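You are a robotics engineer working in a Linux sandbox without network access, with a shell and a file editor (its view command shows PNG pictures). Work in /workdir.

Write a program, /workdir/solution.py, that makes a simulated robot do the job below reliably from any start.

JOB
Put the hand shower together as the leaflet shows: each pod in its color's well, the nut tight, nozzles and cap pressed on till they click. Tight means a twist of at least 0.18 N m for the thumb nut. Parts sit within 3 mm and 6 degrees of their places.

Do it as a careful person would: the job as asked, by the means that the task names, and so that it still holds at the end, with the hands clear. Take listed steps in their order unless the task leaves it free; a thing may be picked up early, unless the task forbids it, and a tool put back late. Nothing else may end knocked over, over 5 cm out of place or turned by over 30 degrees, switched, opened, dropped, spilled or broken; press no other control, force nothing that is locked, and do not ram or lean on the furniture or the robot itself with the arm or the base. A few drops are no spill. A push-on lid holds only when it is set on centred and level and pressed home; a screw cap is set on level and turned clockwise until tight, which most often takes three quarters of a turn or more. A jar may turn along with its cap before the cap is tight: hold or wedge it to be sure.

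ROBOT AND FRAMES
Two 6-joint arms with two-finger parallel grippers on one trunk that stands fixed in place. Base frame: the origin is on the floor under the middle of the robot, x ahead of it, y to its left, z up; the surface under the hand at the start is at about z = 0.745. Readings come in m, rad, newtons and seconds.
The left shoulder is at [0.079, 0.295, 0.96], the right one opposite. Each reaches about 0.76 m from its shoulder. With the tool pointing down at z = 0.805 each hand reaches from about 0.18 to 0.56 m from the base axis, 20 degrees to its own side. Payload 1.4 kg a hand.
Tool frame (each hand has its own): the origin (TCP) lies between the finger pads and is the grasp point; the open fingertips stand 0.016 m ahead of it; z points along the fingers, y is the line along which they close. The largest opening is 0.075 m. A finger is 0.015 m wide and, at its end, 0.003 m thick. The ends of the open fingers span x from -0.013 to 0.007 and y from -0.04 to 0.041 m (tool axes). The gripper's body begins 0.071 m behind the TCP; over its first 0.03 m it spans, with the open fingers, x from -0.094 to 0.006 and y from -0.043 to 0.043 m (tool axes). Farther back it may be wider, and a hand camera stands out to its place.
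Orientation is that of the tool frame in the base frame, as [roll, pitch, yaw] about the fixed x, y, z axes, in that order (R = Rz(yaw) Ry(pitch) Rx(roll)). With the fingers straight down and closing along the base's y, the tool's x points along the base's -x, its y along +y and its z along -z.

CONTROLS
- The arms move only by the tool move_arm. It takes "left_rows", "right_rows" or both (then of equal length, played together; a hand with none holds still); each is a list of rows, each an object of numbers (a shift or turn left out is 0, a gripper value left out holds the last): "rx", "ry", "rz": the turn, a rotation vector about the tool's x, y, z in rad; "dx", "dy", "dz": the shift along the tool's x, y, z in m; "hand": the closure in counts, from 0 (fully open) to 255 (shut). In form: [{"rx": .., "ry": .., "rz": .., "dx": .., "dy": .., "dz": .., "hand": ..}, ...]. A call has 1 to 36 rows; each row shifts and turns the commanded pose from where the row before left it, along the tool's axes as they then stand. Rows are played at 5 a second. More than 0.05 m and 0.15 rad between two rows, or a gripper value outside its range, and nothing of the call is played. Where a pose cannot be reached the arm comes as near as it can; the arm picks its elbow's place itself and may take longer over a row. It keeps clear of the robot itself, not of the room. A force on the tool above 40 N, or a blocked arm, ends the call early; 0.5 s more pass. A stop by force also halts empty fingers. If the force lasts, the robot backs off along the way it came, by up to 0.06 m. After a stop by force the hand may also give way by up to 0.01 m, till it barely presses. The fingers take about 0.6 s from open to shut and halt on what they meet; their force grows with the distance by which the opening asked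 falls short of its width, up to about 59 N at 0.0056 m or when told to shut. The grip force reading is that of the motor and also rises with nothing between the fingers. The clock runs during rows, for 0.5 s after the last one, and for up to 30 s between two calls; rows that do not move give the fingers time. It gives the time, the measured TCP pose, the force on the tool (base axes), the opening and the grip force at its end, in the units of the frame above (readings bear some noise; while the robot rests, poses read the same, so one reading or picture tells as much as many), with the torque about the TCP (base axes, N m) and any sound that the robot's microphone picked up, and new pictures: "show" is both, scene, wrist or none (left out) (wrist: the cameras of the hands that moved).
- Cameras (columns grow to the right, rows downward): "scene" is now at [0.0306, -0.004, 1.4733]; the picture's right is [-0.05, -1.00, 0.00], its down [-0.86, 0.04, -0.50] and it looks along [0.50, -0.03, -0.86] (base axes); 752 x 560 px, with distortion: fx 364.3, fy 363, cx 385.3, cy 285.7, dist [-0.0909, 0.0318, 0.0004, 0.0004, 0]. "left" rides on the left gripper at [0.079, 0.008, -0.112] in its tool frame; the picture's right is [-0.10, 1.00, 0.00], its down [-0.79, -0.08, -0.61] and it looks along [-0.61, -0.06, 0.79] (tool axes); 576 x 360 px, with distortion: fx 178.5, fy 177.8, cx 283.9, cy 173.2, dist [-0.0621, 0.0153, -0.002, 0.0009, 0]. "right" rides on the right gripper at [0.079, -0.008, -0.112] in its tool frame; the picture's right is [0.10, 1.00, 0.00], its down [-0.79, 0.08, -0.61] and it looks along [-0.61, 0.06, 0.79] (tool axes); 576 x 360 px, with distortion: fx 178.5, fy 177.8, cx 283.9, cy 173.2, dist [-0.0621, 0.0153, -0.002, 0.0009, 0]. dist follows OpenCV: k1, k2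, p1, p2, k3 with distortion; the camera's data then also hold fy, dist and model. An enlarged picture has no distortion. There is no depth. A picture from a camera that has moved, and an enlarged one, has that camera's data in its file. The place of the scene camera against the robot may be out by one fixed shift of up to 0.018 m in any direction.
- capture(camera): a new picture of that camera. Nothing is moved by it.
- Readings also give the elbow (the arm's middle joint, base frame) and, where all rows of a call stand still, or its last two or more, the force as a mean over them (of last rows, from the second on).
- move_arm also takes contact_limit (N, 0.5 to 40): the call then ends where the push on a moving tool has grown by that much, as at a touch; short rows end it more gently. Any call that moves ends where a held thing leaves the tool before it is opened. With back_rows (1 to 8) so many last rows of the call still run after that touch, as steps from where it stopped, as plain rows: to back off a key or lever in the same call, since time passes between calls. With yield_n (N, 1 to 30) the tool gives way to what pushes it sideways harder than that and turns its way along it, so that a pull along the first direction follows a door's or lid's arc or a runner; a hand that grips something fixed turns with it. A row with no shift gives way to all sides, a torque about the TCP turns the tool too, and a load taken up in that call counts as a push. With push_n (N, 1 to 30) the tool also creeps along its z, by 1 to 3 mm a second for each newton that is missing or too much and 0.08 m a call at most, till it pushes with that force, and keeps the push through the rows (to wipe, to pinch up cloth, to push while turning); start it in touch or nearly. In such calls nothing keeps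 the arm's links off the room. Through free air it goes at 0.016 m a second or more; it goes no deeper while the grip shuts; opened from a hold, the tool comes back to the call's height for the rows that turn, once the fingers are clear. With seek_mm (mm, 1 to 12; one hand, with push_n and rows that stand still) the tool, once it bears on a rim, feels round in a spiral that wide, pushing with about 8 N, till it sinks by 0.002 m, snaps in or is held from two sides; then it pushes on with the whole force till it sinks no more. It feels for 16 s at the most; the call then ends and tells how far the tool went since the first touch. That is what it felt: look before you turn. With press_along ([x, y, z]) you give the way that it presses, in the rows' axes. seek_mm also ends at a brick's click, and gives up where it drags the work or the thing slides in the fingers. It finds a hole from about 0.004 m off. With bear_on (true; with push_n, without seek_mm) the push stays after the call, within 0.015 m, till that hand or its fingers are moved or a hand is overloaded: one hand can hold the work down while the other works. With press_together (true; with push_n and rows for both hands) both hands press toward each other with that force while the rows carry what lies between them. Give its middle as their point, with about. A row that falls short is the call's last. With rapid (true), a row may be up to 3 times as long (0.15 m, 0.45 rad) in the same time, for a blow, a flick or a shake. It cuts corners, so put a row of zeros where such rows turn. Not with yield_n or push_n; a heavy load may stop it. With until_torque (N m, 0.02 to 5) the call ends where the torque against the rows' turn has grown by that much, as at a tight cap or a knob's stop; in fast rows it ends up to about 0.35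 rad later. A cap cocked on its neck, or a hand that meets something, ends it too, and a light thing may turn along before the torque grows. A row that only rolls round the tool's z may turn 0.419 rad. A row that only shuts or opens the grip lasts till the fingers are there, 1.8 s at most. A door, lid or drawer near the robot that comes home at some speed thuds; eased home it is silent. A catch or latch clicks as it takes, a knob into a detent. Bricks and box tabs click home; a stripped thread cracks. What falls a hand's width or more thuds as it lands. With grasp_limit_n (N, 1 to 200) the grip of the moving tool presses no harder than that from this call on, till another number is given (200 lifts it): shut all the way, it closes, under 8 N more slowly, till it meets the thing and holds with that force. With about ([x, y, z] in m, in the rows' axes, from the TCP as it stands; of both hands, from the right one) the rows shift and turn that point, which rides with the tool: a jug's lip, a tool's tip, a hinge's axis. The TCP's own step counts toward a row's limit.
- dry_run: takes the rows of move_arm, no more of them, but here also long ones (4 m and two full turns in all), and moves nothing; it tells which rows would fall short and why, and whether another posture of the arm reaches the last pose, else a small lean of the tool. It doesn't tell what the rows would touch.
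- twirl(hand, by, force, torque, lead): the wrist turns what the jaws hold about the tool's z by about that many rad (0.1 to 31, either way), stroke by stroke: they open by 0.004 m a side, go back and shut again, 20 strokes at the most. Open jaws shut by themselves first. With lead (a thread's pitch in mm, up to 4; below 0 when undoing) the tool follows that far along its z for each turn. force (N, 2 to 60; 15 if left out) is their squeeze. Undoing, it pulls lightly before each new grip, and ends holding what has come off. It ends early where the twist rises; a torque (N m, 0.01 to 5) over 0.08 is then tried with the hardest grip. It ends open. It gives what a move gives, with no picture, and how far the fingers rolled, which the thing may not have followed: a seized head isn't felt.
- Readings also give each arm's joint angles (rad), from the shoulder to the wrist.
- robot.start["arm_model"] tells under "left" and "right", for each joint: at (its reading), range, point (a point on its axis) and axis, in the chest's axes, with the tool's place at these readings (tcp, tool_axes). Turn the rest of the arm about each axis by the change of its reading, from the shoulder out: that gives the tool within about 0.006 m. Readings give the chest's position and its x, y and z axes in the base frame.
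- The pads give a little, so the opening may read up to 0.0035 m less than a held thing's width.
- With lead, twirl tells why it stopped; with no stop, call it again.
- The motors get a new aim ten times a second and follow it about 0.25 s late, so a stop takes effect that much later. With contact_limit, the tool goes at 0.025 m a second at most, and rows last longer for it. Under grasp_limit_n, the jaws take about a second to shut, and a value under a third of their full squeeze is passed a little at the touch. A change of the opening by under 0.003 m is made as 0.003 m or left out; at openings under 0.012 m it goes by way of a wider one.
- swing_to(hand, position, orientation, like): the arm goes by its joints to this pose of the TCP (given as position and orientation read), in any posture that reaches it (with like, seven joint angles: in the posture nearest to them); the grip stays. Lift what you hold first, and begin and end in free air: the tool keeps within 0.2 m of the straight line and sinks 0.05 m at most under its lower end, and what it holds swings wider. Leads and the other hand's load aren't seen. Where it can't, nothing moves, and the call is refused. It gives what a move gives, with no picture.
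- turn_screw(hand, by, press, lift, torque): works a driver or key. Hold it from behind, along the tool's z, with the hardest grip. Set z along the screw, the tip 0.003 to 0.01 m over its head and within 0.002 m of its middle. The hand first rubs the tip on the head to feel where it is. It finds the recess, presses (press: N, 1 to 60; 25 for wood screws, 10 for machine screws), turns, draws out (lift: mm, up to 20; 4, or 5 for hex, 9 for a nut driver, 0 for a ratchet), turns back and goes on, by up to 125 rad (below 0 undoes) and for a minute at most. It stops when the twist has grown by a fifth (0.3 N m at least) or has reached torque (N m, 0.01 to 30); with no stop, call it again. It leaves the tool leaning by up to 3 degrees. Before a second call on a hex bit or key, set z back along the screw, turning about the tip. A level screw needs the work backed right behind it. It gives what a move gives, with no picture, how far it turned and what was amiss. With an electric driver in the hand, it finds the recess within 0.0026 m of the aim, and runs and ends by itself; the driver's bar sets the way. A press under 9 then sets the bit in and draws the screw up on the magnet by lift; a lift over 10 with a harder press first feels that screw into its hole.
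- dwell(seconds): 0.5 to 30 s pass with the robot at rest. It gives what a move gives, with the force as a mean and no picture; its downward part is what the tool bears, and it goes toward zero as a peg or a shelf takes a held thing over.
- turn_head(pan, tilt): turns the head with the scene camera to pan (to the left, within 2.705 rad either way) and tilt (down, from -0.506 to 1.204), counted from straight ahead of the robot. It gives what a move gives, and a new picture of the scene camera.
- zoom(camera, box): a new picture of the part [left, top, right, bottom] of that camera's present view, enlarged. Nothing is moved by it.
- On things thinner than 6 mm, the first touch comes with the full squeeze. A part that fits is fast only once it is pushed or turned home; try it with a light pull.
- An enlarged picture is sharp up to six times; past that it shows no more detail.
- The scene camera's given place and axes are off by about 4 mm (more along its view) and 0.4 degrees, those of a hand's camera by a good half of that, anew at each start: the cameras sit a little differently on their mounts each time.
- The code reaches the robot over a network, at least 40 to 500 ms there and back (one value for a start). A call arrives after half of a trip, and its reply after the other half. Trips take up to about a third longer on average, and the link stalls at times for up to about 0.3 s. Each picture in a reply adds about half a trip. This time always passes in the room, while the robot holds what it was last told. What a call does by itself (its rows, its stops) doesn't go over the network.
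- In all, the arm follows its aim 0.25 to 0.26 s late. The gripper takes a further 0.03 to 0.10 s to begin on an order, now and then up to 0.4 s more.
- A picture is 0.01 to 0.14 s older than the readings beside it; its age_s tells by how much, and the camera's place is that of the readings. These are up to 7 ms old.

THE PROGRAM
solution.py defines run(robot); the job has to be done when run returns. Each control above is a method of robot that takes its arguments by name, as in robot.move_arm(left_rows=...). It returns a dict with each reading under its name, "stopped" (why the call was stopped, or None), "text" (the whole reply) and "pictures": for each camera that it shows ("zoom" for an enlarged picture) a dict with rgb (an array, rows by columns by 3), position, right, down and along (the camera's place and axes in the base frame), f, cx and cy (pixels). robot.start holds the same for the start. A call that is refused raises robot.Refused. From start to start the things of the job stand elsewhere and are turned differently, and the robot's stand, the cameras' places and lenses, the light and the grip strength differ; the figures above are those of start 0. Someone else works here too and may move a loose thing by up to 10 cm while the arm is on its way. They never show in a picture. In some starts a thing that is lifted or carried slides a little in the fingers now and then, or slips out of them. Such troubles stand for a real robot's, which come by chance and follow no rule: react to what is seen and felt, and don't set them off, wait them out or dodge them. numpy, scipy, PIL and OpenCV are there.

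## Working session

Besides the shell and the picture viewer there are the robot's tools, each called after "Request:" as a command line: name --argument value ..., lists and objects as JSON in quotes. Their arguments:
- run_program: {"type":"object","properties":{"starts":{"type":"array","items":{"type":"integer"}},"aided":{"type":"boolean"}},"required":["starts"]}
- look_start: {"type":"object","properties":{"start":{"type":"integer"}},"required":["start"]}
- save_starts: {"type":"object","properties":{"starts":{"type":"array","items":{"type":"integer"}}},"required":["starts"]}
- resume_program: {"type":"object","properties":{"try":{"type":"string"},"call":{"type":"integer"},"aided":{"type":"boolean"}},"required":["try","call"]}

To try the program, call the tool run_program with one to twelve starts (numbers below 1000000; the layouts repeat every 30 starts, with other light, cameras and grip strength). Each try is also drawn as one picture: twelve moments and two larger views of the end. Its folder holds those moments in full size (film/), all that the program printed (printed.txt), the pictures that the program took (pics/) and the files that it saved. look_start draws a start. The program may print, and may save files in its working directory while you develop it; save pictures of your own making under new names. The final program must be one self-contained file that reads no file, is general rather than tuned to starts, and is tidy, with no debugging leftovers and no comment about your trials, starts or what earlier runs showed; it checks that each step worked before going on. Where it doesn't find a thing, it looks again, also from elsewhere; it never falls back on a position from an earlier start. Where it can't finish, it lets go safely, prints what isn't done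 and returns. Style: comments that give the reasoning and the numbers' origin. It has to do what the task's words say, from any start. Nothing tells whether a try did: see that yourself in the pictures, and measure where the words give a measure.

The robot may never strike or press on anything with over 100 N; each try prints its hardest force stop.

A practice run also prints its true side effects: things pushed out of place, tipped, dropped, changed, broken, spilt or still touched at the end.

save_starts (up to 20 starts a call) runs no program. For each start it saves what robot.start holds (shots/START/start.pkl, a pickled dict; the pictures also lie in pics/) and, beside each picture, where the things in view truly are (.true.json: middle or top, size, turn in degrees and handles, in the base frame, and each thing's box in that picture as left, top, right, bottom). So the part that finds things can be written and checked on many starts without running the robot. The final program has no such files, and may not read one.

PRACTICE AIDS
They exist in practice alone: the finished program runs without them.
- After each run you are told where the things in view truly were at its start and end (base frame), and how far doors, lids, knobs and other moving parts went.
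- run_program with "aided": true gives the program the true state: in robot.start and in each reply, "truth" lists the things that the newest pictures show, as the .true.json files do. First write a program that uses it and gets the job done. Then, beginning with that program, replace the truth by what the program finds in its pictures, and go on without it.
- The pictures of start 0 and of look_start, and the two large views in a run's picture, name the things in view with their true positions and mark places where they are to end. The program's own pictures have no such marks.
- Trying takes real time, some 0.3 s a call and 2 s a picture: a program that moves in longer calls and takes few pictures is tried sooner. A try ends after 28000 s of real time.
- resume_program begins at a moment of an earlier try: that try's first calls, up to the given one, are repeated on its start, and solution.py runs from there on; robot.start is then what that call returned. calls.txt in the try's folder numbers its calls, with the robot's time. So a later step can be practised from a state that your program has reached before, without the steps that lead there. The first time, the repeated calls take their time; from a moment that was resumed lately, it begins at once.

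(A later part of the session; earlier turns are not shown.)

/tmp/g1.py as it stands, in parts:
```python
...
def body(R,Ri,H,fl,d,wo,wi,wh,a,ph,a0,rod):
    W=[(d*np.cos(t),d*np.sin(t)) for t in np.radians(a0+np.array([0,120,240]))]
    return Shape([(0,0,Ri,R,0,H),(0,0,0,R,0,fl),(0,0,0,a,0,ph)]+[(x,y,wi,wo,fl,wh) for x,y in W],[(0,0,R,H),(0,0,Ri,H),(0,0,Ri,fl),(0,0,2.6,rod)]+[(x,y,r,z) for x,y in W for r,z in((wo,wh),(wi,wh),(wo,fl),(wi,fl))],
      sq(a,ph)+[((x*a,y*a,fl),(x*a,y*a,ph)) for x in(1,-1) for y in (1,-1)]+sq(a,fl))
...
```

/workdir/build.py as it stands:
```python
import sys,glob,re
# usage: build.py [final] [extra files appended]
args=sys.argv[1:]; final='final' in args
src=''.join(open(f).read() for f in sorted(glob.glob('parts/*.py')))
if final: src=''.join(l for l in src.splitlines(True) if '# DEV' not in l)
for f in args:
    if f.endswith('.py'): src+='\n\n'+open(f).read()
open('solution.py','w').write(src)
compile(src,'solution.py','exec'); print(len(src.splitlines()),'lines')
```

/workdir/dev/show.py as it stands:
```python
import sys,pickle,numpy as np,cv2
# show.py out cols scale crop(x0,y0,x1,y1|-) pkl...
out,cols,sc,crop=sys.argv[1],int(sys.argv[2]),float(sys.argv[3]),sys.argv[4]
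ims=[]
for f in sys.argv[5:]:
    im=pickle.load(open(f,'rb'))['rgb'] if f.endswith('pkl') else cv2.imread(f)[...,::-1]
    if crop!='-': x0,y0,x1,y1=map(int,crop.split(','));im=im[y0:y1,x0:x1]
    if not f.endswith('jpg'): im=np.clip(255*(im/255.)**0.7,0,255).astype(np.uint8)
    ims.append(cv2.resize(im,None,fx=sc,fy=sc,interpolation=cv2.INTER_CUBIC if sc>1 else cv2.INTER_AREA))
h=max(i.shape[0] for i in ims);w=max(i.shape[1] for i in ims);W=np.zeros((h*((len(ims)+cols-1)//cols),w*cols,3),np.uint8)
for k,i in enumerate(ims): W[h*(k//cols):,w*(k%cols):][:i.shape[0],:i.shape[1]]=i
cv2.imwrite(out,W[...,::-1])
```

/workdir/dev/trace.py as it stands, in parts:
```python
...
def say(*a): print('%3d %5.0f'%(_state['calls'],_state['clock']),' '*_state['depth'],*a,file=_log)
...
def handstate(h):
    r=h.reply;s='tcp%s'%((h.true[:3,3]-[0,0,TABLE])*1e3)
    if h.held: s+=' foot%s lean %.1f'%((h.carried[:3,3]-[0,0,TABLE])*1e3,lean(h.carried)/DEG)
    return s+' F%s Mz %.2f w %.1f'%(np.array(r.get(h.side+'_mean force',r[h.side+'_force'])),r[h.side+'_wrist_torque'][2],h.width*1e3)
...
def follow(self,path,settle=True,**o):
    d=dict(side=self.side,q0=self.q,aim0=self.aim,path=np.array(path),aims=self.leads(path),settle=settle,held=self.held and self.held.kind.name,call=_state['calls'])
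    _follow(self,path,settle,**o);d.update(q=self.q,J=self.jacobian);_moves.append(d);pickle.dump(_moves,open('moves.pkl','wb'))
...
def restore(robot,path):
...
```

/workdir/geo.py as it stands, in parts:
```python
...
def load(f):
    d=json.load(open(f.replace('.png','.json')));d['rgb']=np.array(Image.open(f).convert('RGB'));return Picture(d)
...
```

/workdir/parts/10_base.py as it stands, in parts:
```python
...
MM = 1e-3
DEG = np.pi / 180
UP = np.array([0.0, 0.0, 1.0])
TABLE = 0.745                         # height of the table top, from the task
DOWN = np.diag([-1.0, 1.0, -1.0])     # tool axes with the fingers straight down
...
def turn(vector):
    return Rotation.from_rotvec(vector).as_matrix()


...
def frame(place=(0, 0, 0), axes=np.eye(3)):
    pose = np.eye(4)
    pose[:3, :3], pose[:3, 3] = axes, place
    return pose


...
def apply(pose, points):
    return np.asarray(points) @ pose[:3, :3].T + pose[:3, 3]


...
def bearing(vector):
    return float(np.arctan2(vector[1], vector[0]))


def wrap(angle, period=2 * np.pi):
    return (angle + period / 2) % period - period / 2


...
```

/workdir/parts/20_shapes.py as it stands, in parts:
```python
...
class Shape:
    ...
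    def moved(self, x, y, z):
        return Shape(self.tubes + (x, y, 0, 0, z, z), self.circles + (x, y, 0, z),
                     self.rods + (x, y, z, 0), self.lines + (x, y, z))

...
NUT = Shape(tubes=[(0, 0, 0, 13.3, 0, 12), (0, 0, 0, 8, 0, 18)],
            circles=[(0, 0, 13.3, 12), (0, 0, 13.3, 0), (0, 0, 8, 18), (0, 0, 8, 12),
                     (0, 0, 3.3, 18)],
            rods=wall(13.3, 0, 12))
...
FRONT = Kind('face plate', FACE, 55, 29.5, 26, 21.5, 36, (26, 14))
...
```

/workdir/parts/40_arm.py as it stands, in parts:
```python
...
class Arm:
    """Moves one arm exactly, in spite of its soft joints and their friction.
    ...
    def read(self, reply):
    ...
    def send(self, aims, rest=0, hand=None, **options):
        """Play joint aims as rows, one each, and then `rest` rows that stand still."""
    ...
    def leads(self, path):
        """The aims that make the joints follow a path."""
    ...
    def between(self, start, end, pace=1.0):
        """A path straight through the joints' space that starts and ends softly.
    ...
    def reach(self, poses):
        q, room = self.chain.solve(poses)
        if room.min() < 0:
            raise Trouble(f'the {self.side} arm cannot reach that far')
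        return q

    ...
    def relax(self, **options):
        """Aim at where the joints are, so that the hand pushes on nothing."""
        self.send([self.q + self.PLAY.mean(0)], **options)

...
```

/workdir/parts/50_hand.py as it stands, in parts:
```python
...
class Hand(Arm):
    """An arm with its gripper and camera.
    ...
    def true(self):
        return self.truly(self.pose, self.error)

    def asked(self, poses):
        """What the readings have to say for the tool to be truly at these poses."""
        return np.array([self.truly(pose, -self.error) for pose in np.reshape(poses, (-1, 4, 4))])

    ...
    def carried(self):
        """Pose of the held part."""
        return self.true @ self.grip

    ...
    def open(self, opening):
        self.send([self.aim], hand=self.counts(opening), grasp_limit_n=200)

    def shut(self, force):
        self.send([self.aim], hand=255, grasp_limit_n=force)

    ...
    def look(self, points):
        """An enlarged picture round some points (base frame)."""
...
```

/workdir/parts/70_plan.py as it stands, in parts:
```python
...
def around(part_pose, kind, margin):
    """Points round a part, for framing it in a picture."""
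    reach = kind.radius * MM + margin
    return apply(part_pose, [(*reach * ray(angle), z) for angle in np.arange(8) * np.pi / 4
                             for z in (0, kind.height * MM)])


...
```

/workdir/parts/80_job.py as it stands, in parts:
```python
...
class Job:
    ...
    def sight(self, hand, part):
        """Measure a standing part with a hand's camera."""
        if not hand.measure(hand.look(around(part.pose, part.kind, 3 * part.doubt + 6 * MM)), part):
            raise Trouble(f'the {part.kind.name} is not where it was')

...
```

```bash
cd /workdir && awk '/CHECKPOINT nut on/{f=1} f' runs/014_start34/log.txt | grep "TEXT\|TRUTH\|twirl\|STOP\|SOUND\|!!\|rror" | cut -c1-330 | head -n 30; tail -n 12 runs/014_start32/log.txt | cut -c1-200
```

```text
181   316  TRUTH ower body [353.0 -74.0] z0 -106; thumb nut [373.0  -3.0] z72 166;
183   352  STOPPED the arm has no room for the strokes
183   352  TEXT twirl ['fingers rolled: 2.112', 'strokes: 5', 'stopped: the arm has no room for the strokes'] ['stopped', 'text', 'fingers rolled', 'strokes', 'truth', 'pictures']
183   352  twirl tcp[377.7  -2.2  83.6] foot[376.9  -2.5  62.3] lean 2.9 F[ 2.0  2.6 -0.1] Mz 0.06 w 27.4
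184   352  TRUTH ower body [353.0 -71.0] z0 -107; thumb nut [375.0   0.0] z72 51;
185   417  TEXT twirl ['fingers rolled: 1.658', 'strokes: 5'] ['stopped', 'text', 'fingers rolled', 'strokes', 'truth', 'pictures']
185   417  twirl tcp[378.5  -3.5  67.0] foot[378.6  -3.4  45.7] lean 1.9 F[ 2.7  1.9 -0.6] Mz 0.02 w 64.6
186   417  TRUTH ower body [350.0 -70.0] z0 -110; thumb nut [376.0   0.0] z71 -30;
187   490  TEXT twirl ['fingers rolled: 2.147', 'strokes: 3'] ['stopped', 'text', 'fingers rolled', 'strokes', 'truth', 'pictures']
187   490  twirl tcp[387.0  -7.1  67.9] foot[388.1  -6.7  46.6] lean 3.8 F[1.7 0.7 1.2] Mz 0.03 w 75.0
188   490  TRUTH ower body [350.0 -69.0] z0 -110; thumb nut [376.0   0.0] z71 -151;
189   566  TEXT twirl ['fingers rolled: 1.169', 'strokes: 3'] ['stopped', 'text', 'fingers rolled', 'strokes', 'truth', 'pictures']
189   566  twirl tcp[379.0  -3.4  74.5] foot[379.6  -2.8  53.2] lean 2.0 F[-0.8 -0.6  0.7] Mz 0.00 w 74.8
190   566  TRUTH ower body [350.0 -69.0] z0 -111; thumb nut [377.0   1.0] z71 167;
191   596  STOPPED the arm has no room for the strokes
191   596  TEXT twirl ['fingers rolled: 0.384', 'strokes: 3', 'stopped: the arm has no room for the strokes'] ['stopped', 'text', 'fingers rolled', 'strokes', 'truth', 'pictures']
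191   596  twirl tcp[377.7   5.0  66.6] foot[377.6   5.5  45.3] lean 0.8 F[1.0 1.6 0.5] Mz 0.08 w 26.6
192   596  TRUTH ower body [351.0 -68.0] z0 -112; thumb nut [378.0   2.0] z71 154;
193   636  STOPPED the arm has no room for the strokes
193   636  TEXT twirl ['fingers rolled: 0.838', 'strokes: 3', 'stopped: the arm has no room for the strokes'] ['stopped', 'text', 'fingers rolled', 'strokes', 'truth', 'pictures']
193   636  twirl tcp[373.3   8.3  67.2] foot[373.4   8.4  45.9] lean 2.2 F[2.7 0.9 1.2] Mz 0.17 w 26.7
194   636  TRUTH ower body [349.0 -67.0] z0 -114; thumb nut [379.0   1.0] z71 113;
195   665  STOPPED the arm has no room for the strokes
195   665  TEXT twirl ['fingers rolled: 0.367', 'strokes: 3', 'stopped: the arm has no room for the strokes'] ['stopped', 'text', 'fingers rolled', 'strokes', 'truth', 'pictures']
195   665  twirl tcp[376.4   6.4  67.6] foot[377.7   6.5  46.3] lean 4.7 F[4.8 2.9 1.2] Mz 0.14 w 26.8
196   665  TRUTH ower body [349.0 -66.0] z-1 -114; thumb nut [379.0   2.0] z71 101;
197   728  TEXT twirl ['fingers rolled: 0.454', 'strokes: 3'] ['stopped', 'text', 'fingers rolled', 'strokes', 'truth', 'pictures']
197   728  twirl tcp[389.1  12.0  67.7] foot[390.6  12.6  46.4] lean 4.5 F[ 0.2 -0.1  2.4] Mz 0.03 w 74.7
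198   728  TRUTH ower body [348.0 -66.0] z0 -114; thumb nut [379.0   2.0] z71 101;
232   795   STOPPED stopped in row 5 (left hand): the arm was blocked; the commanded pose is now the measured one
    self.insert(hand, slot)
    ~~~~~~~~~~~^^^^^^^^^^^^
  File "solution.py", line 1332, in g
    try: r=f(self,*a,**k)
           ~^^^^^^^^^^^^^
  File "solution.py", line 1269, in insert
    self.sight(hand, body)
    ~~~~~~~~~~^^^^^^^^^^^^
  File "solution.py", line 1065, in sight
    raise Trouble(f'the {part.kind.name} is not where it was')
<run_path>.Trouble: the body is not where it was
```

```bash
cd /workdir && awk '/assemble face/{f=1} f' runs/014_start37/log.txt | awk '/insert/{f=1} f' | grep -v "feel q" | cut -c1-170 | head -n 34; grep -B12 -A3 "STOPPED stopped" runs/014_start34/log.txt | cut -c1-200; tail -n 5 runs/014_start34/log.txt | cut -c1-200;  grep -B8 "!! insert" runs/014_start32/log.txt | cut -c1-170
```

```text
 91   172   insert right [0.0 0.0]
 92   179    travel right to [337.2 -19.2 124.7] tcp[335.8 -18.1 123.8] foot[335.9 -17.9  86.1] lean 0.6 F[ 0.3 -0.2 -1.0] Mz 0.03 w 24.8
 94   179    measure body q0.59 n155 dx [ 1.1  3.5 -0.4  0.2  0.0  0.0] at [338.7 -15.7] -90.3 err [-4.0 -1.1 -1.0]
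 94   179    enter right [0.0 0.0] 0 0.062
 95   182     move to [339.9 -14.4 105.4] tcp[340.3 -13.6 105.3] foot[340.6 -13.5  67.9] lean 0.0 F[ 0.3  0.5 -0.8] Mz 0.02 w 24.8
 96   182      measure body q0.60 n175 dx [ 0.9 -0.6 -0.8 -0.2 -0.1  0.1] at [339.6 -16.3] -91.1 err [-4.3 -1.3 -0.9]
 96   182     gauge [-1.4 -2.6] h 67.6 tcp[340.8 -13.9 105.0] foot[341.0 -13.7  67.6] lean 0.2 F[ 0.3  0.5 -0.8] Mz 0.02 w 24.8
 99   188     inch [ 0.1 -1.2] tcp[340.9 -15.2 105.0] foot[341.4 -15.4  67.7] lean 0.6 F[ 0.3  0.0 -1.5] Mz -0.04 w 24.8
100   188      measure body q0.66 n175 dx [-0.4 -0.2 -0.0  0.0 -0.1  0.0] at [339.3 -16.5] -91.1 err [-4.3 -1.4 -0.9]
100   188     gauge [-2.6 -0.7] h 67.7 tcp[341.3 -15.7 105.1] foot[341.8 -15.8  67.7] lean 0.5 F[ 0.3  0.0 -1.5] Mz -0.04 w 24.8
103   194     inch [-1.0  0.8] tcp[339.6 -15.4 105.3] foot[339.8 -15.5  68.0] lean 0.3 F[-0.1 -1.2 -0.6] Mz -0.02 w 24.8
104   194      measure body q0.64 n164 dx [ 0.2  0.1 -0.1  0.1 -0.0  0.1] at [339.5 -16.4] -91.2 err [-4.2 -1.4 -0.8]
104   194     gauge [-0.6 -0.2] h 68.1 tcp[339.9 -16.1 105.6] foot[340.0 -16.2  68.1] lean 0.3 F[-0.1 -1.2 -0.6] Mz -0.02 w 24.8
107   200     inch [1.1 1.4] tcp[340.2 -14.6 105.4] foot[340.6 -14.6  68.0] lean 0.2 F[-0.5 -1.1 -1.2] Mz -0.01 w 24.8
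108   200      measure body q0.65 n174 dx [ 0.1  0.1  0.1  0.0 -0.1  0.0] at [339.5 -16.3] -91.1 err [-4.1 -1.5 -0.8]
108   200     gauge [-1.7 -1.1] h 68.1 tcp[340.8 -15.2 105.5] foot[341.2 -15.2  68.1] lean 0.2 F[-0.5 -1.1 -1.2] Mz -0.01 w 24.8
109   203     dip 0.01209 [-0.8 -0.1 37.4] tcp[337.1 -17.3  90.8] foot[336.4 -18.2  53.4] lean 2.1 F[-0.4 -0.3  0.5] Mz 0.00 w 24.8
110   203      measure body q0.26 n138 dx [-6.0 -0.5 -1.6  0.3 -0.0 -0.1] at [339.5 -16.3] -91.1 err [-4.1 -1.5 -0.8]
111   203      measure body q0.51 n98 dx [-1.4 -2.3  0.5  0.3 -0.0 -0.0] at [338.1 -18.6] -90.7 err [-3.9 -1.5 -0.8]
111   203     gauge [1.1 0.5] h 53.8 tcp[337.6 -18.1  91.2] foot[337.0 -19.0  53.8] lean 2.2 F[-0.4 -0.3  0.5] Mz 0.00 w 24.8
111   203    enter right [0.0 0.0] 0 0.05
112   207     move to [339.7 -17.0  93.4] tcp[338.9 -17.0  90.5] foot[339.1 -17.0  53.2] lean 0.3 F[-1.3 -0.7 -1.4] Mz 0.01 w 24.8
113   207      measure body q0.33 n152 dx [-2.3  2.8 -0.9  0.3  0.0 -0.1] at [335.8 -15.8] -91.5 err [-3.5 -1.4 -0.9]
113   207     gauge [-3.6  2.1] h 53.5 tcp[339.2 -17.8  90.8] foot[339.4 -17.9  53.5] lean 0.4 F[-1.3 -0.7 -1.4] Mz 0.01 w 24.8
114   209     inch [-2.5  3.1] tcp[336.8 -15.1  91.5] foot[336.7 -14.9  54.1] lean 0.5 F[-1.7 -2.0 -2.2] Mz -0.01 w 24.8
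115   209      measure body q0.34 n160 dx [-3.3  1.3 -1.4  0.1  0.0 -0.1] at [332.5 -14.5] -92.9 err [-3.5 -1.4 -1.1]
115   209     gauge [-4.6  1.0] h 54.2 tcp[337.2 -15.6  91.6] foot[337.2 -15.5  54.2] lean 0.4 F[-1.7 -2.0 -2.2] Mz -0.01 w 24.8
116   213     move to [334.1 -12.9  93.4] tcp[336.0 -14.2  93.5] foot[336.6 -14.5  56.2] lean 0.7 F[ 1.1 -1.1 -0.9] Mz 0.00 w 24.8
117   213      measure body q0.37 n170 dx [-0.6  1.2 -0.8  0.6  0.0 -0.0] at [331.9 -13.2] -93.7 err [-2.8 -1.4 -1.1]
117   213     gauge [-5.0  1.4] h 56.8 tcp[336.4 -14.4  94.2] foot[336.9 -14.6  56.8] lean 0.7 F[ 1.1 -1.1 -0.9] Mz 0.00 w 24.8
120   219     inch [-2.9  3.3] tcp[335.9 -14.1  94.3] foot[336.4 -14.3  57.0] lean 0.6 F[ 0.8 -1.1 -0.6] Mz -0.02 w 24.8
121   219      measure body q0.36 n172 dx [-1.0  0.6 -1.0 -0.0 -0.0 -0.1] at [330.9 -12.6] -94.7 err [-2.8 -1.4 -1.2]
121   219     gauge [-6.0  2.0] h 56.8 tcp[336.4 -14.3  94.2] foot[336.9 -14.6  56.8] lean 0.7 F[ 0.8 -1.1 -0.6] Mz -0.02 w 24.8
122   222     move to [332.4 -11.0  93.4] tcp[332.9 -10.4 101.3] foot[333.4 -10.3  63.8] lean 0.3 F[-0.5 -0.8  2.4] Mz 0.05 w 24.8
226   786  press 14 tcp[366.8 -31.4  77.4] foot[367.0 -30.7  50.1] lean 1.5 F[-0.7  0.7 15.9] Mz 0.03 w 19.6
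227   786   feel q0.54 n68 dx [-0.1 -0.0  0.1 -0.0  0.0 -0.0] grip [ 0.5  0.3 27.3]
227   786   measure body q0.43 n225 dx [-0.9 -0.2 -0.0  1.0 -0.1  0.1] at [376.0   3.3] -104.5 err [-3.7 -0.1  2.5]
227   786  gauge [ 1.1 -0.0] h 51.1 tcp[366.0 -31.2  78.5] foot[366.2 -30.5  51.1] lean 1.3 F[-0.7  0.7 15.9] Mz 0.03 w 19.6
228   789  press 20 tcp[366.2 -31.6  77.4] foot[366.4 -30.8  50.1] lean 1.6 F[-0.8  0.7 22.5] Mz 0.04 w 19.6
229   789   feel q0.53 n68 dx [-0.1  0.0  0.2 -0.0  0.1 -0.0] grip [ 0.4  0.3 27.5]
229   789   measure body q0.44 n225 dx [-0.9 -0.2  0.4  1.1 -0.1  0.2] at [375.1   3.1] -104.1 err [-2.6 -0.2  2.6]
229   789  gauge [ 1.2 -0.0] h 50.9 tcp[365.1 -31.5  78.4] foot[365.3 -30.8  50.9] lean 1.4 F[-0.8  0.7 22.5] Mz 0.04 w 19.6
230   792  press 26 tcp[363.9 -29.9  73.7] foot[363.8 -28.8  46.2] lean 2.5 F[-1.6  0.8 27.2] Mz -0.02 w 19.6
231   792   feel q0.44 n68 dx [-0.2  0.1 -0.2  0.0 -0.0  0.0] grip [ 0.2  0.4 27.4]
231   792   measure body q0.40 n209 dx [-1.6  1.3 -0.3  3.0 -0.0  0.0] at [373.5   4.4] -104.5 err [ 0.3 -0.2  2.7]
231   792  gauge [ 2.1 -0.4] h 49.5 tcp[362.7 -29.9  76.9] foot[362.6 -29.0  49.5] lean 2.3 F[-1.6  0.8 27.2] Mz -0.02 w 19.6
232   795   STOPPED stopped in row 5 (left hand): the arm was blocked; the commanded pose is now the measured one
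232   795   TEXT move_arm ['stops so far: 1', 'stopped in row 5 (left hand): the arm was blocked; the commanded pose is now the measured one'] ['stopped', 'text', 'stops so far', 'stopped in row 5 (le
232   795  press 32 tcp[366.9 -32.2  79.4] foot[367.1 -31.6  52.1] lean 1.5 F[-1.1  0.7 31.9] Mz 0.00 w 19.8
233   795   feel q0.22 n62 dx [-2.0 -0.1 -1.4 -0.0  0.1 -0.0] grip [ 0.2  0.4 27.4]
          ~~~~~~~~^^^^^^^^^^^^^^^^^^^^^^^^^^^^
  File "solution.py", line 1113, in over
    raise Trouble(f'the {hand.held.kind.name} cannot be set down as it is held')
<run_path>.Trouble: the nozzle cannot be set down as it is held

 66   101    measure face plate q0.64 n485 dx [ 0.5 -0.5 -0.1 -0.1  0.0  0.0] at [ 525.1 -281.2] -178.6 err [-2.3 -1.6  0.6]
 67   102    shut 40 tcp[ 525.2 -280.9   36.7] F[-3.6 -0.2 -0.0] Mz -0.03 w 25.1
 68   104    move to [ 525.2 -280.9   81.7] tcp[ 523.2 -281.2   77.9] foot[ 523.2 -281.1   41.2] lean 0.3 F[-1.2  0.2 -1.1] Mz 0.01 w 25.1
 69   104    feel q0.71 n423 dx [ 1.0 -0.1 -0.3 -0.0 -0.0 -0.0] grip [ 1.0 -0.1 36.4]
 69   104   insert right [0.0 0.0]
 70   111    travel right to [313.5  52.5 123.4] tcp[312.7  52.2 120.1] foot[311.8  51.5  83.7] lean 0.5 F[-0.8 -0.6 -1.2] Mz 0.01 w 25.1
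 71   111    feel q0.71 n418 dx [ 0.1  0.0 -0.1  0.2  0.1 -0.2] grip [ 1.1 -0.1 36.4]
 72   111    measure body q0.24 n114 dx [-0.8  3.9  0.0 -0.1 -0.0 -0.0] at [312.9  51.7] -77.3 err [-2.3 -1.6  0.6]
 72   111   !! insert Trouble('the body is not where it was')
```

```bash
cd /workdir && grep "snap\|press" runs/014_start35/log.txt | tail -n 8 | cut -c1-150; grep "snap\|press\|dip" runs/014_start34/log.txt | tail -n 8 | cut -c1-150; ls runs/014_start35/*.pkl; ./py -c "
import pickle;s=pickle.load(open('shots/0/start.pkl','rb'));print(s['arm_model']['left']['range'])"
cat > dev/exp6.py <<'EOF'
def tool_at(arm,p,roll=0,tilt=0):
    az=bearing(np.array(p[:2])-arm.chain.hub)
    return frame(p,turn(UP*(az+roll))@turn([0,-tilt,0])@DOWN)
def armtest(robot):
    log=[];rng=np.random.default_rng(1)
    a=Arm(robot,'left');o=Arm(robot,'right')
    o.follow(o.between(o.q,o.reach(tool_at(o,[0.15,-0.5,0.98]))[0]),settle=False)
    q0=a.reach(tool_at(a,[0.35,0.0,0.86]))[0]
    a.follow(a.between(a.q,q0));mid=a.PLAY.mean(0);half=np.ptp(a.PLAY,axis=0)/2
    W=np.array([0,0,0,1,1,0.]);A=np.array([1,1,1,1,1,0.])
    for i in range(10):
        for m in ('B1','B2','C1','C2','D1','D2'):
            M=A if m[0]=='D' else W
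            T=q0+M*rng.uniform(-1,1,6)*[4,5,6,10,10,0]*1e-3;c=T+mid;before=a.q
            if m=='B1': R=[c-W*.035]*2+[c+W*.009]*3+[c]
            if m=='B2': R=[c-W*.035]*2+[c+W*x for x in(-.01,0,.005,.008,.009,.009)]+[c]
            if m=='C1': R=[c+W*x*(-1)**k for k,x in enumerate(np.linspace(.034,.006,12))]+[c]
            if m=='C2': R=[c+W*x*(-1)**k for k,x in enumerate(np.linspace(.026,.008,7)) for _ in(0,1)]+[c]
            if m=='D1': R=[c+A*(half+.008)*x*(-1)**k for k,x in enumerate(np.linspace(1.6,.4,12))]+[c]
            if m=='D2': R=[c+A*(half+.008)*x*(-1)**k for k,x in enumerate(np.linspace(1.25,.4,8)) for _ in(0,1)]+[c]
            a.send(R,rest=1);q1=a.q;a.read(robot.dwell(seconds=0.5))
            log.append(dict(m=m,T=T,before=before,q1=q1,q=a.q,J=a.jacobian))
    pickle.dump(log,open('log.pkl','wb'))
def seen(job,hand):
    T=_state['truth'];return ' '.join('%s %s z%.0f %.0f;'%(t['name'][-5:],np.array(t['centre'][:2])*1e3,(t['foot_top_z'][0]-TABLE)*1e3,t['yaw']) for t in T if any(w in t['name'] for w in('nut','body','face')))
def nuttest(robot):
    job=restore(robot,'/workdir/runs/014_start35/ck_139.pkl');hand=[h for h in job.hands if h.held][0];nut=hand.held;body=job.table.body
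    nut.xy=hand.carried[:2,3];z=72*MM;hand.relax();hand.open(39*MM);hand.held=None
    az=bearing(nut.xy-hand.chain.hub)
    def tool(roll,tip): 
        axes=turn(UP*(az+roll))@DOWN;return frame(np.r_[nut.xy,TABLE+tip]-axes@Hand.TIP,axes)
    def roll_now(): return wrap(bearing(-hand.true[:2,0])-az)
    def path(r0,r1,tip0,tip1,step): 
        n=int(abs(r1-r0)/step)+1;return hand.reach(hand.asked([tool(r,t) for r,t in zip(np.linspace(r0,r1,n+1)[1:],np.linspace(tip0,tip1,n+1)[1:])]))
    shape0=body.shape;total=0;slow=False
    for stroke in range(14):
        tip=z+4*MM
        hand.follow(np.vstack([path(roll_now(),100*DEG,tip+4*MM,tip+12*MM,0.14),hand.reach(hand.asked([tool(100*DEG,tip+h*MM) for h in(8,4,1,0)]))]))
        body.shape=shape0+NUT.moved(0,0,z/MM);body.doubt=3*MM;job.sight(hand,body);nut.xy=body.xy
        say('open',handstate(hand),'nut',nut.xy*1e3,seen(job,hand))
        z=[t['foot_top_z'][0]-TABLE for t in _state['truth'] if 'nut' in t['name']][0];slow=z<66.9*MM
        hand.shut(40);nut.xy=apply(hand.true,Hand.TIP)[:2]+hand.true[:2,0]*(hand.true[:2,0]@(nut.xy-apply(hand.true,Hand.TIP)[:2]));tip=apply(hand.true,Hand.TIP)[2]-TABLE
        r=roll_now()
        while r>-100*DEG:
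            r1=max(r-(10 if slow else 100.1)*DEG,-100.1*DEG)
            P=path(r,r1,tip,tip,0.06 if slow else 0.14);aims=hand.leads(P)+hand.jacobian[2]*-3/hand.STIFFNESS
            hand.aim0=aims[-1]-hand.jacobian[2]*-3/hand.STIFFNESS
            hand.send(aims);r=r1;lag=(hand.aim-hand.q)*1e3;Mz=hand.reply['right_wrist_torque'][2]
            say('  roll %.0f/%.0f'%(r/DEG,roll_now()/DEG),'lag',lag,handstate(hand),hand.reply.get('heard',''))
            hand.aim_saved=hand.aim.copy()
            if abs(lag[5])>24:
                hand.look(around(body.pose,FRONT,0));say('   ',seen(job,hand));slow=True;total+=1
                if total>5: hand.relax();hand.open(39*MM);hand.look(around(body.pose,FRONT,0));say('   ',seen(job,hand));return
        hand.relax();hand.open(39*MM)
def run(robot):
    try: armtest(robot) if robot.start['clock']<1 else nuttest(robot)
    except Exception: say(traceback.format_exc()[-600:])
EOF
python3 build.py dev/trace.py dev/exp6.py
```

```text
216   503  press 26 tcp[378.2  77.5  71.0] foot[375.1  78.0  48.4] lean 1.9 F[-0.4  0.8 29.1] Mz 0.00 w 20.7
218   506  press 32 tcp[376.5  78.9  68.5] foot[373.2  79.5  46.1] lean 2.2 F[-0.2  0.1 32.9] Mz 0.02 w 20.7
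244   552  press 4 tcp[374.4  51.3 101.6] foot[373.7  51.5  80.9] lean 1.0 F[-0.7 -1.4  3.8] Mz 0.00 w 24.0
246   556  press 9 tcp[374.7  51.3 100.5] foot[374.0  51.5  79.8] lean 1.1 F[-0.5 -0.5  9.2] Mz -0.02 w 24.0
248   558  press 14 tcp[375.1  51.3 100.7] foot[374.5  51.3  79.9] lean 1.5 F[ 2.1  0.8 17.1] Mz -0.06 w 23.8
250   562  press 20 tcp[374.6  51.6  99.3] foot[374.1  51.5  78.5] lean 1.7 F[-0.3 -0.6 21.6] Mz -0.01 w 23.8
252   565  press 26 tcp[373.5  50.4  98.2] foot[372.9  50.1  77.5] lean 2.2 F[ 0.6  0.6 28.4] Mz -0.03 w 23.8
254   568  press 32 tcp[374.9  51.6 107.4] foot[374.6  51.7  86.8] lean 1.4 F[-0.1 -0.1 31.4] Mz -0.01 w 23.8
179   316   dip 0.01215 [ 0.5  0.0 21.5] tcp[372.4  -8.5  93.8] foot[371.7  -9.1  72.2] lean 1.3 F[-0.1  0.2  2.3] Mz -0.02 w 26.4
220   777  dip 0.01461 [ 0.7  0.3 27.1] tcp[367.4 -31.2  78.3] foot[367.8 -30.4  51.2] lean 1.3 F[-2.0  1.6  2.7] Mz -0.04 w 19.6
222   780  press 4 tcp[367.1 -31.9  78.2] foot[367.5 -31.2  51.1] lean 1.2 F[ 1.2 -1.5  6.4] Mz -0.02 w 19.6
224   783  press 9 tcp[367.6 -31.1  77.3] foot[367.9 -30.4  50.2] lean 1.5 F[-0.3 -0.1 11.6] Mz 0.01 w 19.6
226   786  press 14 tcp[366.8 -31.4  77.4] foot[367.0 -30.7  50.1] lean 1.5 F[-0.7  0.7 15.9] Mz 0.03 w 19.6
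228   789  press 20 tcp[366.2 -31.6  77.4] foot[366.4 -30.8  50.1] lean 1.6 F[-0.8  0.7 22.5] Mz 0.04 w 19.6
230   792  press 26 tcp[363.9 -29.9  73.7] foot[363.8 -28.8  46.2] lean 2.5 F[-1.6  0.8 27.2] Mz -0.02 w 19.6
232   795  press 32 tcp[366.9 -32.2  79.4] foot[367.1 -31.6  52.1] lean 1.5 F[-1.1  0.7 31.9] Mz 0.00 w 19.8
runs/014_start35/ck_108.pkl
runs/014_start35/ck_139.pkl
runs/014_start35/ck_151.pkl
runs/014_start35/moves.pkl
[[-2.58309, 3.01942], [-1.53589, 2.05949], [0.0, 0.0], [0.03491, 3.05433], [-1.53589, 1.53589], [0.03491, 3.10669], [-2.05949, 2.05949]]
1476 lines
```

Request:
run_program --starts '[34,35,37]' --aided true

```text
start 34: the program ran to its end; ended at 0 s after 0 calls; force stops 0; side effects: none; picture: runs/015_start34/film.png
truly, at the start (base frame, m): hand shower body middle [0.559, -0.088, 0.783], turned -96.0 degrees; white filter pod middle [0.447, 0.175, 0.758], turned 75.0 degrees; black filter pod middle [0.347, -0.023, 0.758], turned 151.0 degrees; orange filter pod middle [0.366, 0.034, 0.758], turned 61.0 degrees; spacer ring middle [0.576, 0.172, 0.754], turned -127.0 degrees; spreader plate middle [0.4, 0.288, 0.754], turned -154.0 degrees; rotor middle [0.515, 0.309, 0.752], turned -78.0 degrees; face plate middle [0.571, -0.405, 0.76], turned -28.0 degrees; spray nozzle middle [0.42, 0.083, 0.754], turned -26.0 degrees; spray nozzle middle [0.393, -0.257, 0.754], turned -145.0 degrees; spray nozzle middle [0.4, -0.206, 0.754], turned 70.0 degrees; spray nozzle middle [0.406, -0.332, 0.754], turned 138.0 degrees; thumb nut middle [0.456, -0.246, 0.754], turned 124.0 degrees; center cap middle [0.443, -0.094, 0.752], turned 124.0 degrees
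truly, at the end (base frame, m): hand shower body middle [0.559, -0.088, 0.783], turned -96.0 degrees; white filter pod middle [0.447, 0.175, 0.758], turned 75.0 degrees; black filter pod middle [0.347, -0.023, 0.758], turned 151.0 degrees; orange filter pod middle [0.366, 0.034, 0.758], turned 61.0 degrees; spacer ring middle [0.576, 0.172, 0.754], turned -127.0 degrees; spreader plate middle [0.4, 0.288, 0.754], turned -154.0 degrees; rotor middle [0.515, 0.309, 0.752], turned -78.0 degrees; face plate middle [0.571, -0.405, 0.76], turned -28.0 degrees; spray nozzle middle [0.42, 0.083, 0.754], turned -26.0 degrees; spray nozzle middle [0.393, -0.257, 0.754], turned -145.0 degrees; spray nozzle middle [0.4, -0.206, 0.754], turned 70.0 degrees; spray nozzle middle [0.406, -0.332, 0.754], turned 138.0 degrees; thumb nut middle [0.456, -0.246, 0.754], turned 124.0 degrees; center cap middle [0.443, -0.094, 0.752], turned 124.0 degrees

start 35: the program ran to its end; ended at 0 s after 0 calls; force stops 0; side effects: none; picture: runs/015_start35/film.png
truly, at the start (base frame, m): hand shower body middle [0.466, -0.054, 0.783], turned -99.0 degrees; white filter pod middle [0.358, 0.397, 0.758], turned 104.0 degrees; black filter pod middle [0.262, -0.125, 0.758], turned 135.0 degrees; orange filter pod middle [0.272, 0.378, 0.758], turned -178.0 degrees; spacer ring middle [0.277, 0.124, 0.754], turned 126.0 degrees; spreader plate middle [0.383, 0.272, 0.754], turned 6.0 degrees; rotor middle [0.574, 0.266, 0.752], turned 173.0 degrees; face plate middle [0.544, -0.451, 0.76], turned 84.0 degrees; spray nozzle middle [0.317, -0.047, 0.754], turned 175.0 degrees; spray nozzle middle [0.436, 0.146, 0.754], turned -12.0 degrees; spray nozzle middle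 [0.327, -0.192, 0.754], turned -35.0 degrees; spray nozzle middle [0.243, -0.429, 0.754], turned -73.0 degrees; thumb nut middle [0.378, -0.222, 0.754], turned 83.0 degrees; center cap middle [0.301, -0.252, 0.752], turned -120.0 degrees; leaflet middle [0.667, -0.038, 0.878], turned -92.0 degrees
truly, at the end (base frame, m): hand shower body middle [0.466, -0.054, 0.783], turned -99.0 degrees; white filter pod middle [0.358, 0.397, 0.758], turned 104.0 degrees; black filter pod middle [0.262, -0.125, 0.758], turned 135.0 degrees; orange filter pod middle [0.272, 0.378, 0.758], turned -178.0 degrees; spacer ring middle [0.277, 0.124, 0.754], turned 126.0 degrees; spreader plate middle [0.383, 0.272, 0.754], turned 6.0 degrees; rotor middle [0.574, 0.266, 0.752], turned 173.0 degrees; face plate middle [0.544, -0.451, 0.76], turned 84.0 degrees; spray nozzle middle [0.317, -0.047, 0.754], turned 175.0 degrees; spray nozzle middle [0.436, 0.146, 0.754], turned -12.0 degrees; spray nozzle middle [0.327, -0.192, 0.754], turned -35.0 degrees; spray nozzle middle [0.243, -0.429, 0.754], turned -73.0 degrees; thumb nut middle [0.378, -0.222, 0.754], turned 83.0 degrees; center cap middle [0.301, -0.252, 0.752], turned -120.0 degrees; leaflet middle [0.667, -0.038, 0.878], turned -92.0 degrees

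start 37: the program ran to its end; ended at 0 s after 0 calls; force stops 0; side effects: none; picture: runs/015_start37/film.png
truly, at the start (base frame, m): hand shower body middle [0.498, -0.218, 0.783], turned -88.0 degrees; white filter pod middle [0.571, 0.184, 0.758], turned 135.0 degrees; black filter pod middle [0.387, 0.183, 0.758], turned 178.0 degrees; orange filter pod middle [0.41, 0.1, 0.758], turned 76.0 degrees; spacer ring middle [0.543, 0.023, 0.754], turned 122.0 degrees; spreader plate middle [0.425, 0.295, 0.754], turned 103.0 degrees; rotor middle [0.336, -0.029, 0.752], turned -24.0 degrees; face plate middle [0.41, -0.475, 0.76], turned -133.0 degrees; spray nozzle middle [0.342, 0.109, 0.754], turned -178.0 degrees; spray nozzle middle [0.283, -0.102, 0.754], turned -37.0 degrees; spray nozzle middle [0.653, -0.376, 0.754], turned -86.0 degrees; spray nozzle middle [0.587, -0.218, 0.754], turned 82.0 degrees; thumb nut middle [0.405, -0.18, 0.754], turned -27.0 degrees; center cap middle [0.306, -0.268, 0.752], turned -137.0 degrees
truly, at the end (base frame, m): hand shower body middle [0.498, -0.218, 0.783], turned -88.0 degrees; white filter pod middle [0.571, 0.184, 0.758], turned 135.0 degrees; black filter pod middle [0.387, 0.183, 0.758], turned 178.0 degrees; orange filter pod middle [0.41, 0.1, 0.758], turned 76.0 degrees; spacer ring middle [0.543, 0.023, 0.754], turned 122.0 degrees; spreader plate middle [0.425, 0.295, 0.754], turned 103.0 degrees; rotor middle [0.336, -0.029, 0.752], turned -24.0 degrees; face plate middle [0.41, -0.475, 0.76], turned -133.0 degrees; spray nozzle middle [0.342, 0.109, 0.754], turned -178.0 degrees; spray nozzle middle [0.283, -0.102, 0.754], turned -37.0 degrees; spray nozzle middle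 [0.653, -0.376, 0.754], turned -86.0 degrees; spray nozzle middle [0.587, -0.218, 0.754], turned 82.0 degrees; thumb nut middle [0.405, -0.18, 0.754], turned -27.0 degrees; center cap middle [0.306, -0.268, 0.752], turned -137.0 degrees
```

```bash
cd /workdir && cat runs/015_start34/log.txt | tail -n 8; sed -n '/^23[6-9]\|^24[0-5]/p' runs/014_start35/log.txt | grep -v "feel" | cut -c1-170;  sed -n '/^21[0-9]\|^22[0-3]\|^23[3-9]/p' runs/014_start34/log.txt | grep -v "feel" | cut -c1-170; ./py dev/show.py v/a.png 3 1.1 - runs/014_start34/fit/{219,221,229}.jpg runs/014_start35/fit/{171,207,213}.jpg
```

```text
  File "solution.py", line 1426, in armtest
    o.follow(o.between(o.q,o.reach(tool_at(o,[0.15,-0.5,0.98]))[0]),settle=False)
    ~~~~~~~~^^^^^^^^^^^^^^^^^^^^^^^^^^^^^^^^^^^^^^^^^^^^^^^^^^^^^^^^^^^^^^^^^^^^^
  File "solution.py", line 1376, in follow
    d=dict(side=self.side,q0=self.q,aim0=self.aim,path=np.array(path),aims=self.leads(path),settle=settle,held=self.held and self.held.kind.name,call=_state['calls'])
                                                                                                               ^^^^^^^^^
AttributeError: 'Arm' object has no attribute 'held'

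236   538  measure body q0.66 n866 dx [-2.9  9.6 -1.7 -6.3  0.6  0.1] at [373.4  51.1] -92.8 err [-8.1  2.6 -1.4]
237   542  move to [375.1  51.6 110.2] tcp[376.1  52.2 112.8] foot[375.7  52.8  92.2] lean 0.5 F[-1.5 -1.0  0.0] Mz -0.06 w 24.0
238   542   measure body q0.61 n419 dx [-0.8  0.6  0.1 -0.9  0.1 -0.1] at [372.6  51.7] -92.7 err [-9.0  2.6 -1.5]
238   542  gauge [-2.6 -0.7] h 91.1 tcp[375.6  51.7 111.9] foot[375.1  52.3  91.1] lean 0.3 F[-1.5 -1.0  0.0] Mz -0.06 w 24.0
240   546  inch [-1.1  0.7] tcp[374.2  52.2 112.2] foot[373.6  52.8  91.4] lean 0.4 F[-2.7 -2.9 -0.9] Mz -0.05 w 24.0
241   546   measure body q0.62 n418 dx [-0.5  0.2  0.1  0.2  0.0 -0.1] at [372.1  51.8] -92.6 err [-8.8  2.6 -1.6]
241   546  gauge [-1.3 -1.0] h 92.2 tcp[374.0  52.3 113.0] foot[373.4  52.9  92.2] lean 0.4 F[-2.7 -2.9 -0.9] Mz -0.05 w 24.0
242   549  dip 0.0147 [ 0.4  0.2 20.8] tcp[374.0  51.8 101.7] foot[373.2  52.0  80.9] lean 1.1 F[-2.6 -2.8  2.4] Mz -0.01 w 24.0
243   549   measure body q0.65 n391 dx [-0.2  0.0  0.1  0.7 -0.0 -0.1] at [371.9  51.9] -92.6 err [-8.1  2.6 -1.7]
243   549  gauge [-0.5  0.2] h 81.8 tcp[373.3  51.4 102.5] foot[372.4  51.7  81.8] lean 1.1 F[-2.6 -2.8  2.4] Mz -0.01 w 24.0
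244   552  press 4 tcp[374.4  51.3 101.6] foot[373.7  51.5  80.9] lean 1.0 F[-0.7 -1.4  3.8] Mz 0.00 w 24.0
245   552   measure body q0.63 n398 dx [ 0.8 -0.7  0.0  0.6  0.0  0.1] at [372.7  51.2] -92.5 err [-7.5  2.6 -1.6]
245   552  gauge [-0.6  0.1] h 81.7 tcp[374.1  50.9 102.4] foot[373.3  51.1  81.7] lean 1.1 F[-0.7 -1.4  3.8] Mz 0.00 w 24.0
210   755   inch [-1.9 -0.4] tcp[418.8  81.4  26.4] F[ 0.5 -0.3 -0.7] Mz 0.02 w 35.5
211   757   shut 40 tcp[418.8  81.1  26.5] F[ 0.8  0.1 -0.1] Mz 0.00 w 19.6
212   759   move to [418.8  81.1  71.5] tcp[418.9  81.7  72.7] foot[418.4  81.3  46.2] lean 0.0 F[ 0.4 -1.0  0.3] Mz 0.00 w 19.6
215   770  travel left to [371.8 -34.6 122.7] tcp[372.5 -35.1 121.8] foot[373.2 -34.7  94.6] lean 0.1 F[0.6 0.2 0.5] Mz 0.00 w 19.6
217   770  measure body q0.35 n789 dx [-3.5  3.2 -0.1 -2.3  0.0  0.3] at [377.8   2.9] -104.7 err [-6.7 -0.1  2.0]
218   774  move to [369.1 -32.6  87.1] tcp[369.6 -33.6  89.0] foot[370.4 -33.4  61.9] lean 0.4 F[-0.1 -0.2  0.2] Mz -0.02 w 19.6
219   774   measure body q0.41 n259 dx [-0.6  0.1 -0.0  0.4  0.0  0.1] at [377.2   3.0] -104.7 err [-6.3 -0.1  2.0]
219   774  gauge [-1.4  2.8] h 62.6 tcp[369.0 -33.8  89.7] foot[369.8 -33.6  62.6] lean 0.5 F[-0.1 -0.2  0.2] Mz -0.02 w 19.6
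220   777  dip 0.01461 [ 0.7  0.3 27.1] tcp[367.4 -31.2  78.3] foot[367.8 -30.4  51.2] lean 1.3 F[-2.0  1.6  2.7] Mz -0.04 w 19.6
221   777   measure body q0.44 n225 dx [-0.6  0.2  0.2  0.1  0.0  0.1] at [376.7   3.2] -104.5 err [-6.2 -0.0  2.2]
221   777  gauge [ 1.0 -0.2] h 51.4 tcp[366.4 -31.2  78.6] foot[366.9 -30.5  51.4] lean 1.2 F[-2.0  1.6  2.7] Mz -0.04 w 19.6
222   780  press 4 tcp[367.1 -31.9  78.2] foot[367.5 -31.2  51.1] lean 1.2 F[ 1.2 -1.5  6.4] Mz -0.02 w 19.6
223   780   measure body q0.43 n226 dx [-0.4 -0.7 -0.1  0.4  0.1  0.1] at [376.3   2.6] -104.6 err [-5.8  0.0  2.3]
223   780  gauge [ 1.0 -0.0] h 51.3 tcp[366.1 -31.9  78.5] foot[366.4 -31.3  51.3] lean 1.2 F[ 1.2 -1.5  6.4] Mz -0.02 w 19.6
234   795   measure body q0.44 n244 dx [ 2.5 -1.9  0.2 -5.9 -0.8  0.0] at [376.0   2.5] -104.3 err [-5.6 -1.0  2.7]
234   795  gauge [2.8 0.7] h 48.0 tcp[366.1 -31.9  74.2] foot[364.6 -32.2  48.0] lean 0.8 F[-1.1  0.7 31.9] Mz 0.00 w 19.8
234   795  let_go left 0.03
235   798   TEXT move_arm ['stops so far: 1'] ['stopped', 'text', 'stops so far', 'truth', 'pictures']
236   799   TEXT move_arm ['stops so far: 1'] ['stopped', 'text', 'stops so far', 'truth', 'pictures']
237   801    TEXT move_arm ['stops so far: 1'] ['stopped', 'text', 'stops so far', 'truth', 'pictures']
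237   801   move to [367.0 -31.6 104.1] tcp[364.1 -27.9  94.2] F[-0.6  1.2 -0.7] Mz -0.03 w 28.8
238   801  TRUTH ower body [349.0 -64.0] z0 -116; ay nozzle [364.0 -28.0] z45 167;
239   801  measure body q0.31 n785 dx [ 1.8  0.6 -0.5 -3.2  0.3 -0.2] at [377.8   3.1] -104.8 err [-8.8 -0.7  2.5]
239   801  take right nozzle@[ 400.0 -206.0] (0.2698,0,1)
239   801    park left
```

View /workdir/v/a.png

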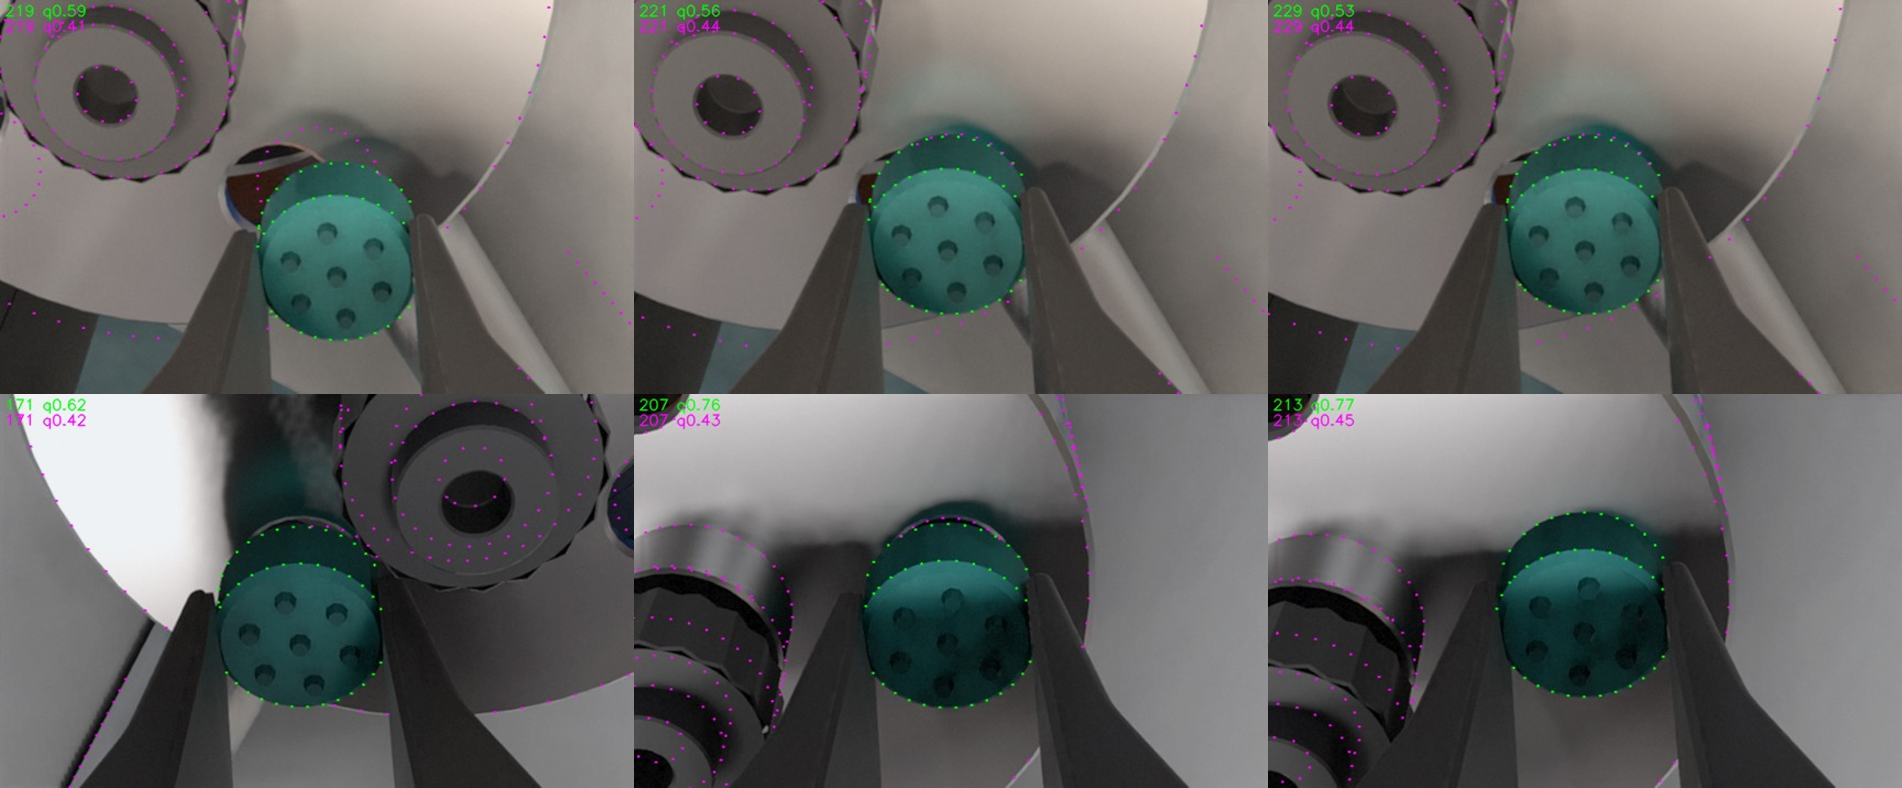

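```bash
cd /workdir && sed -i "s/held=self.held and self.held.kind.name,call/held=getattr(self,'held',None) and self.held.kind.name,call/" dev/trace.py && python3 build.py dev/trace.py dev/exp6.py
```

```text
1476 lines
```

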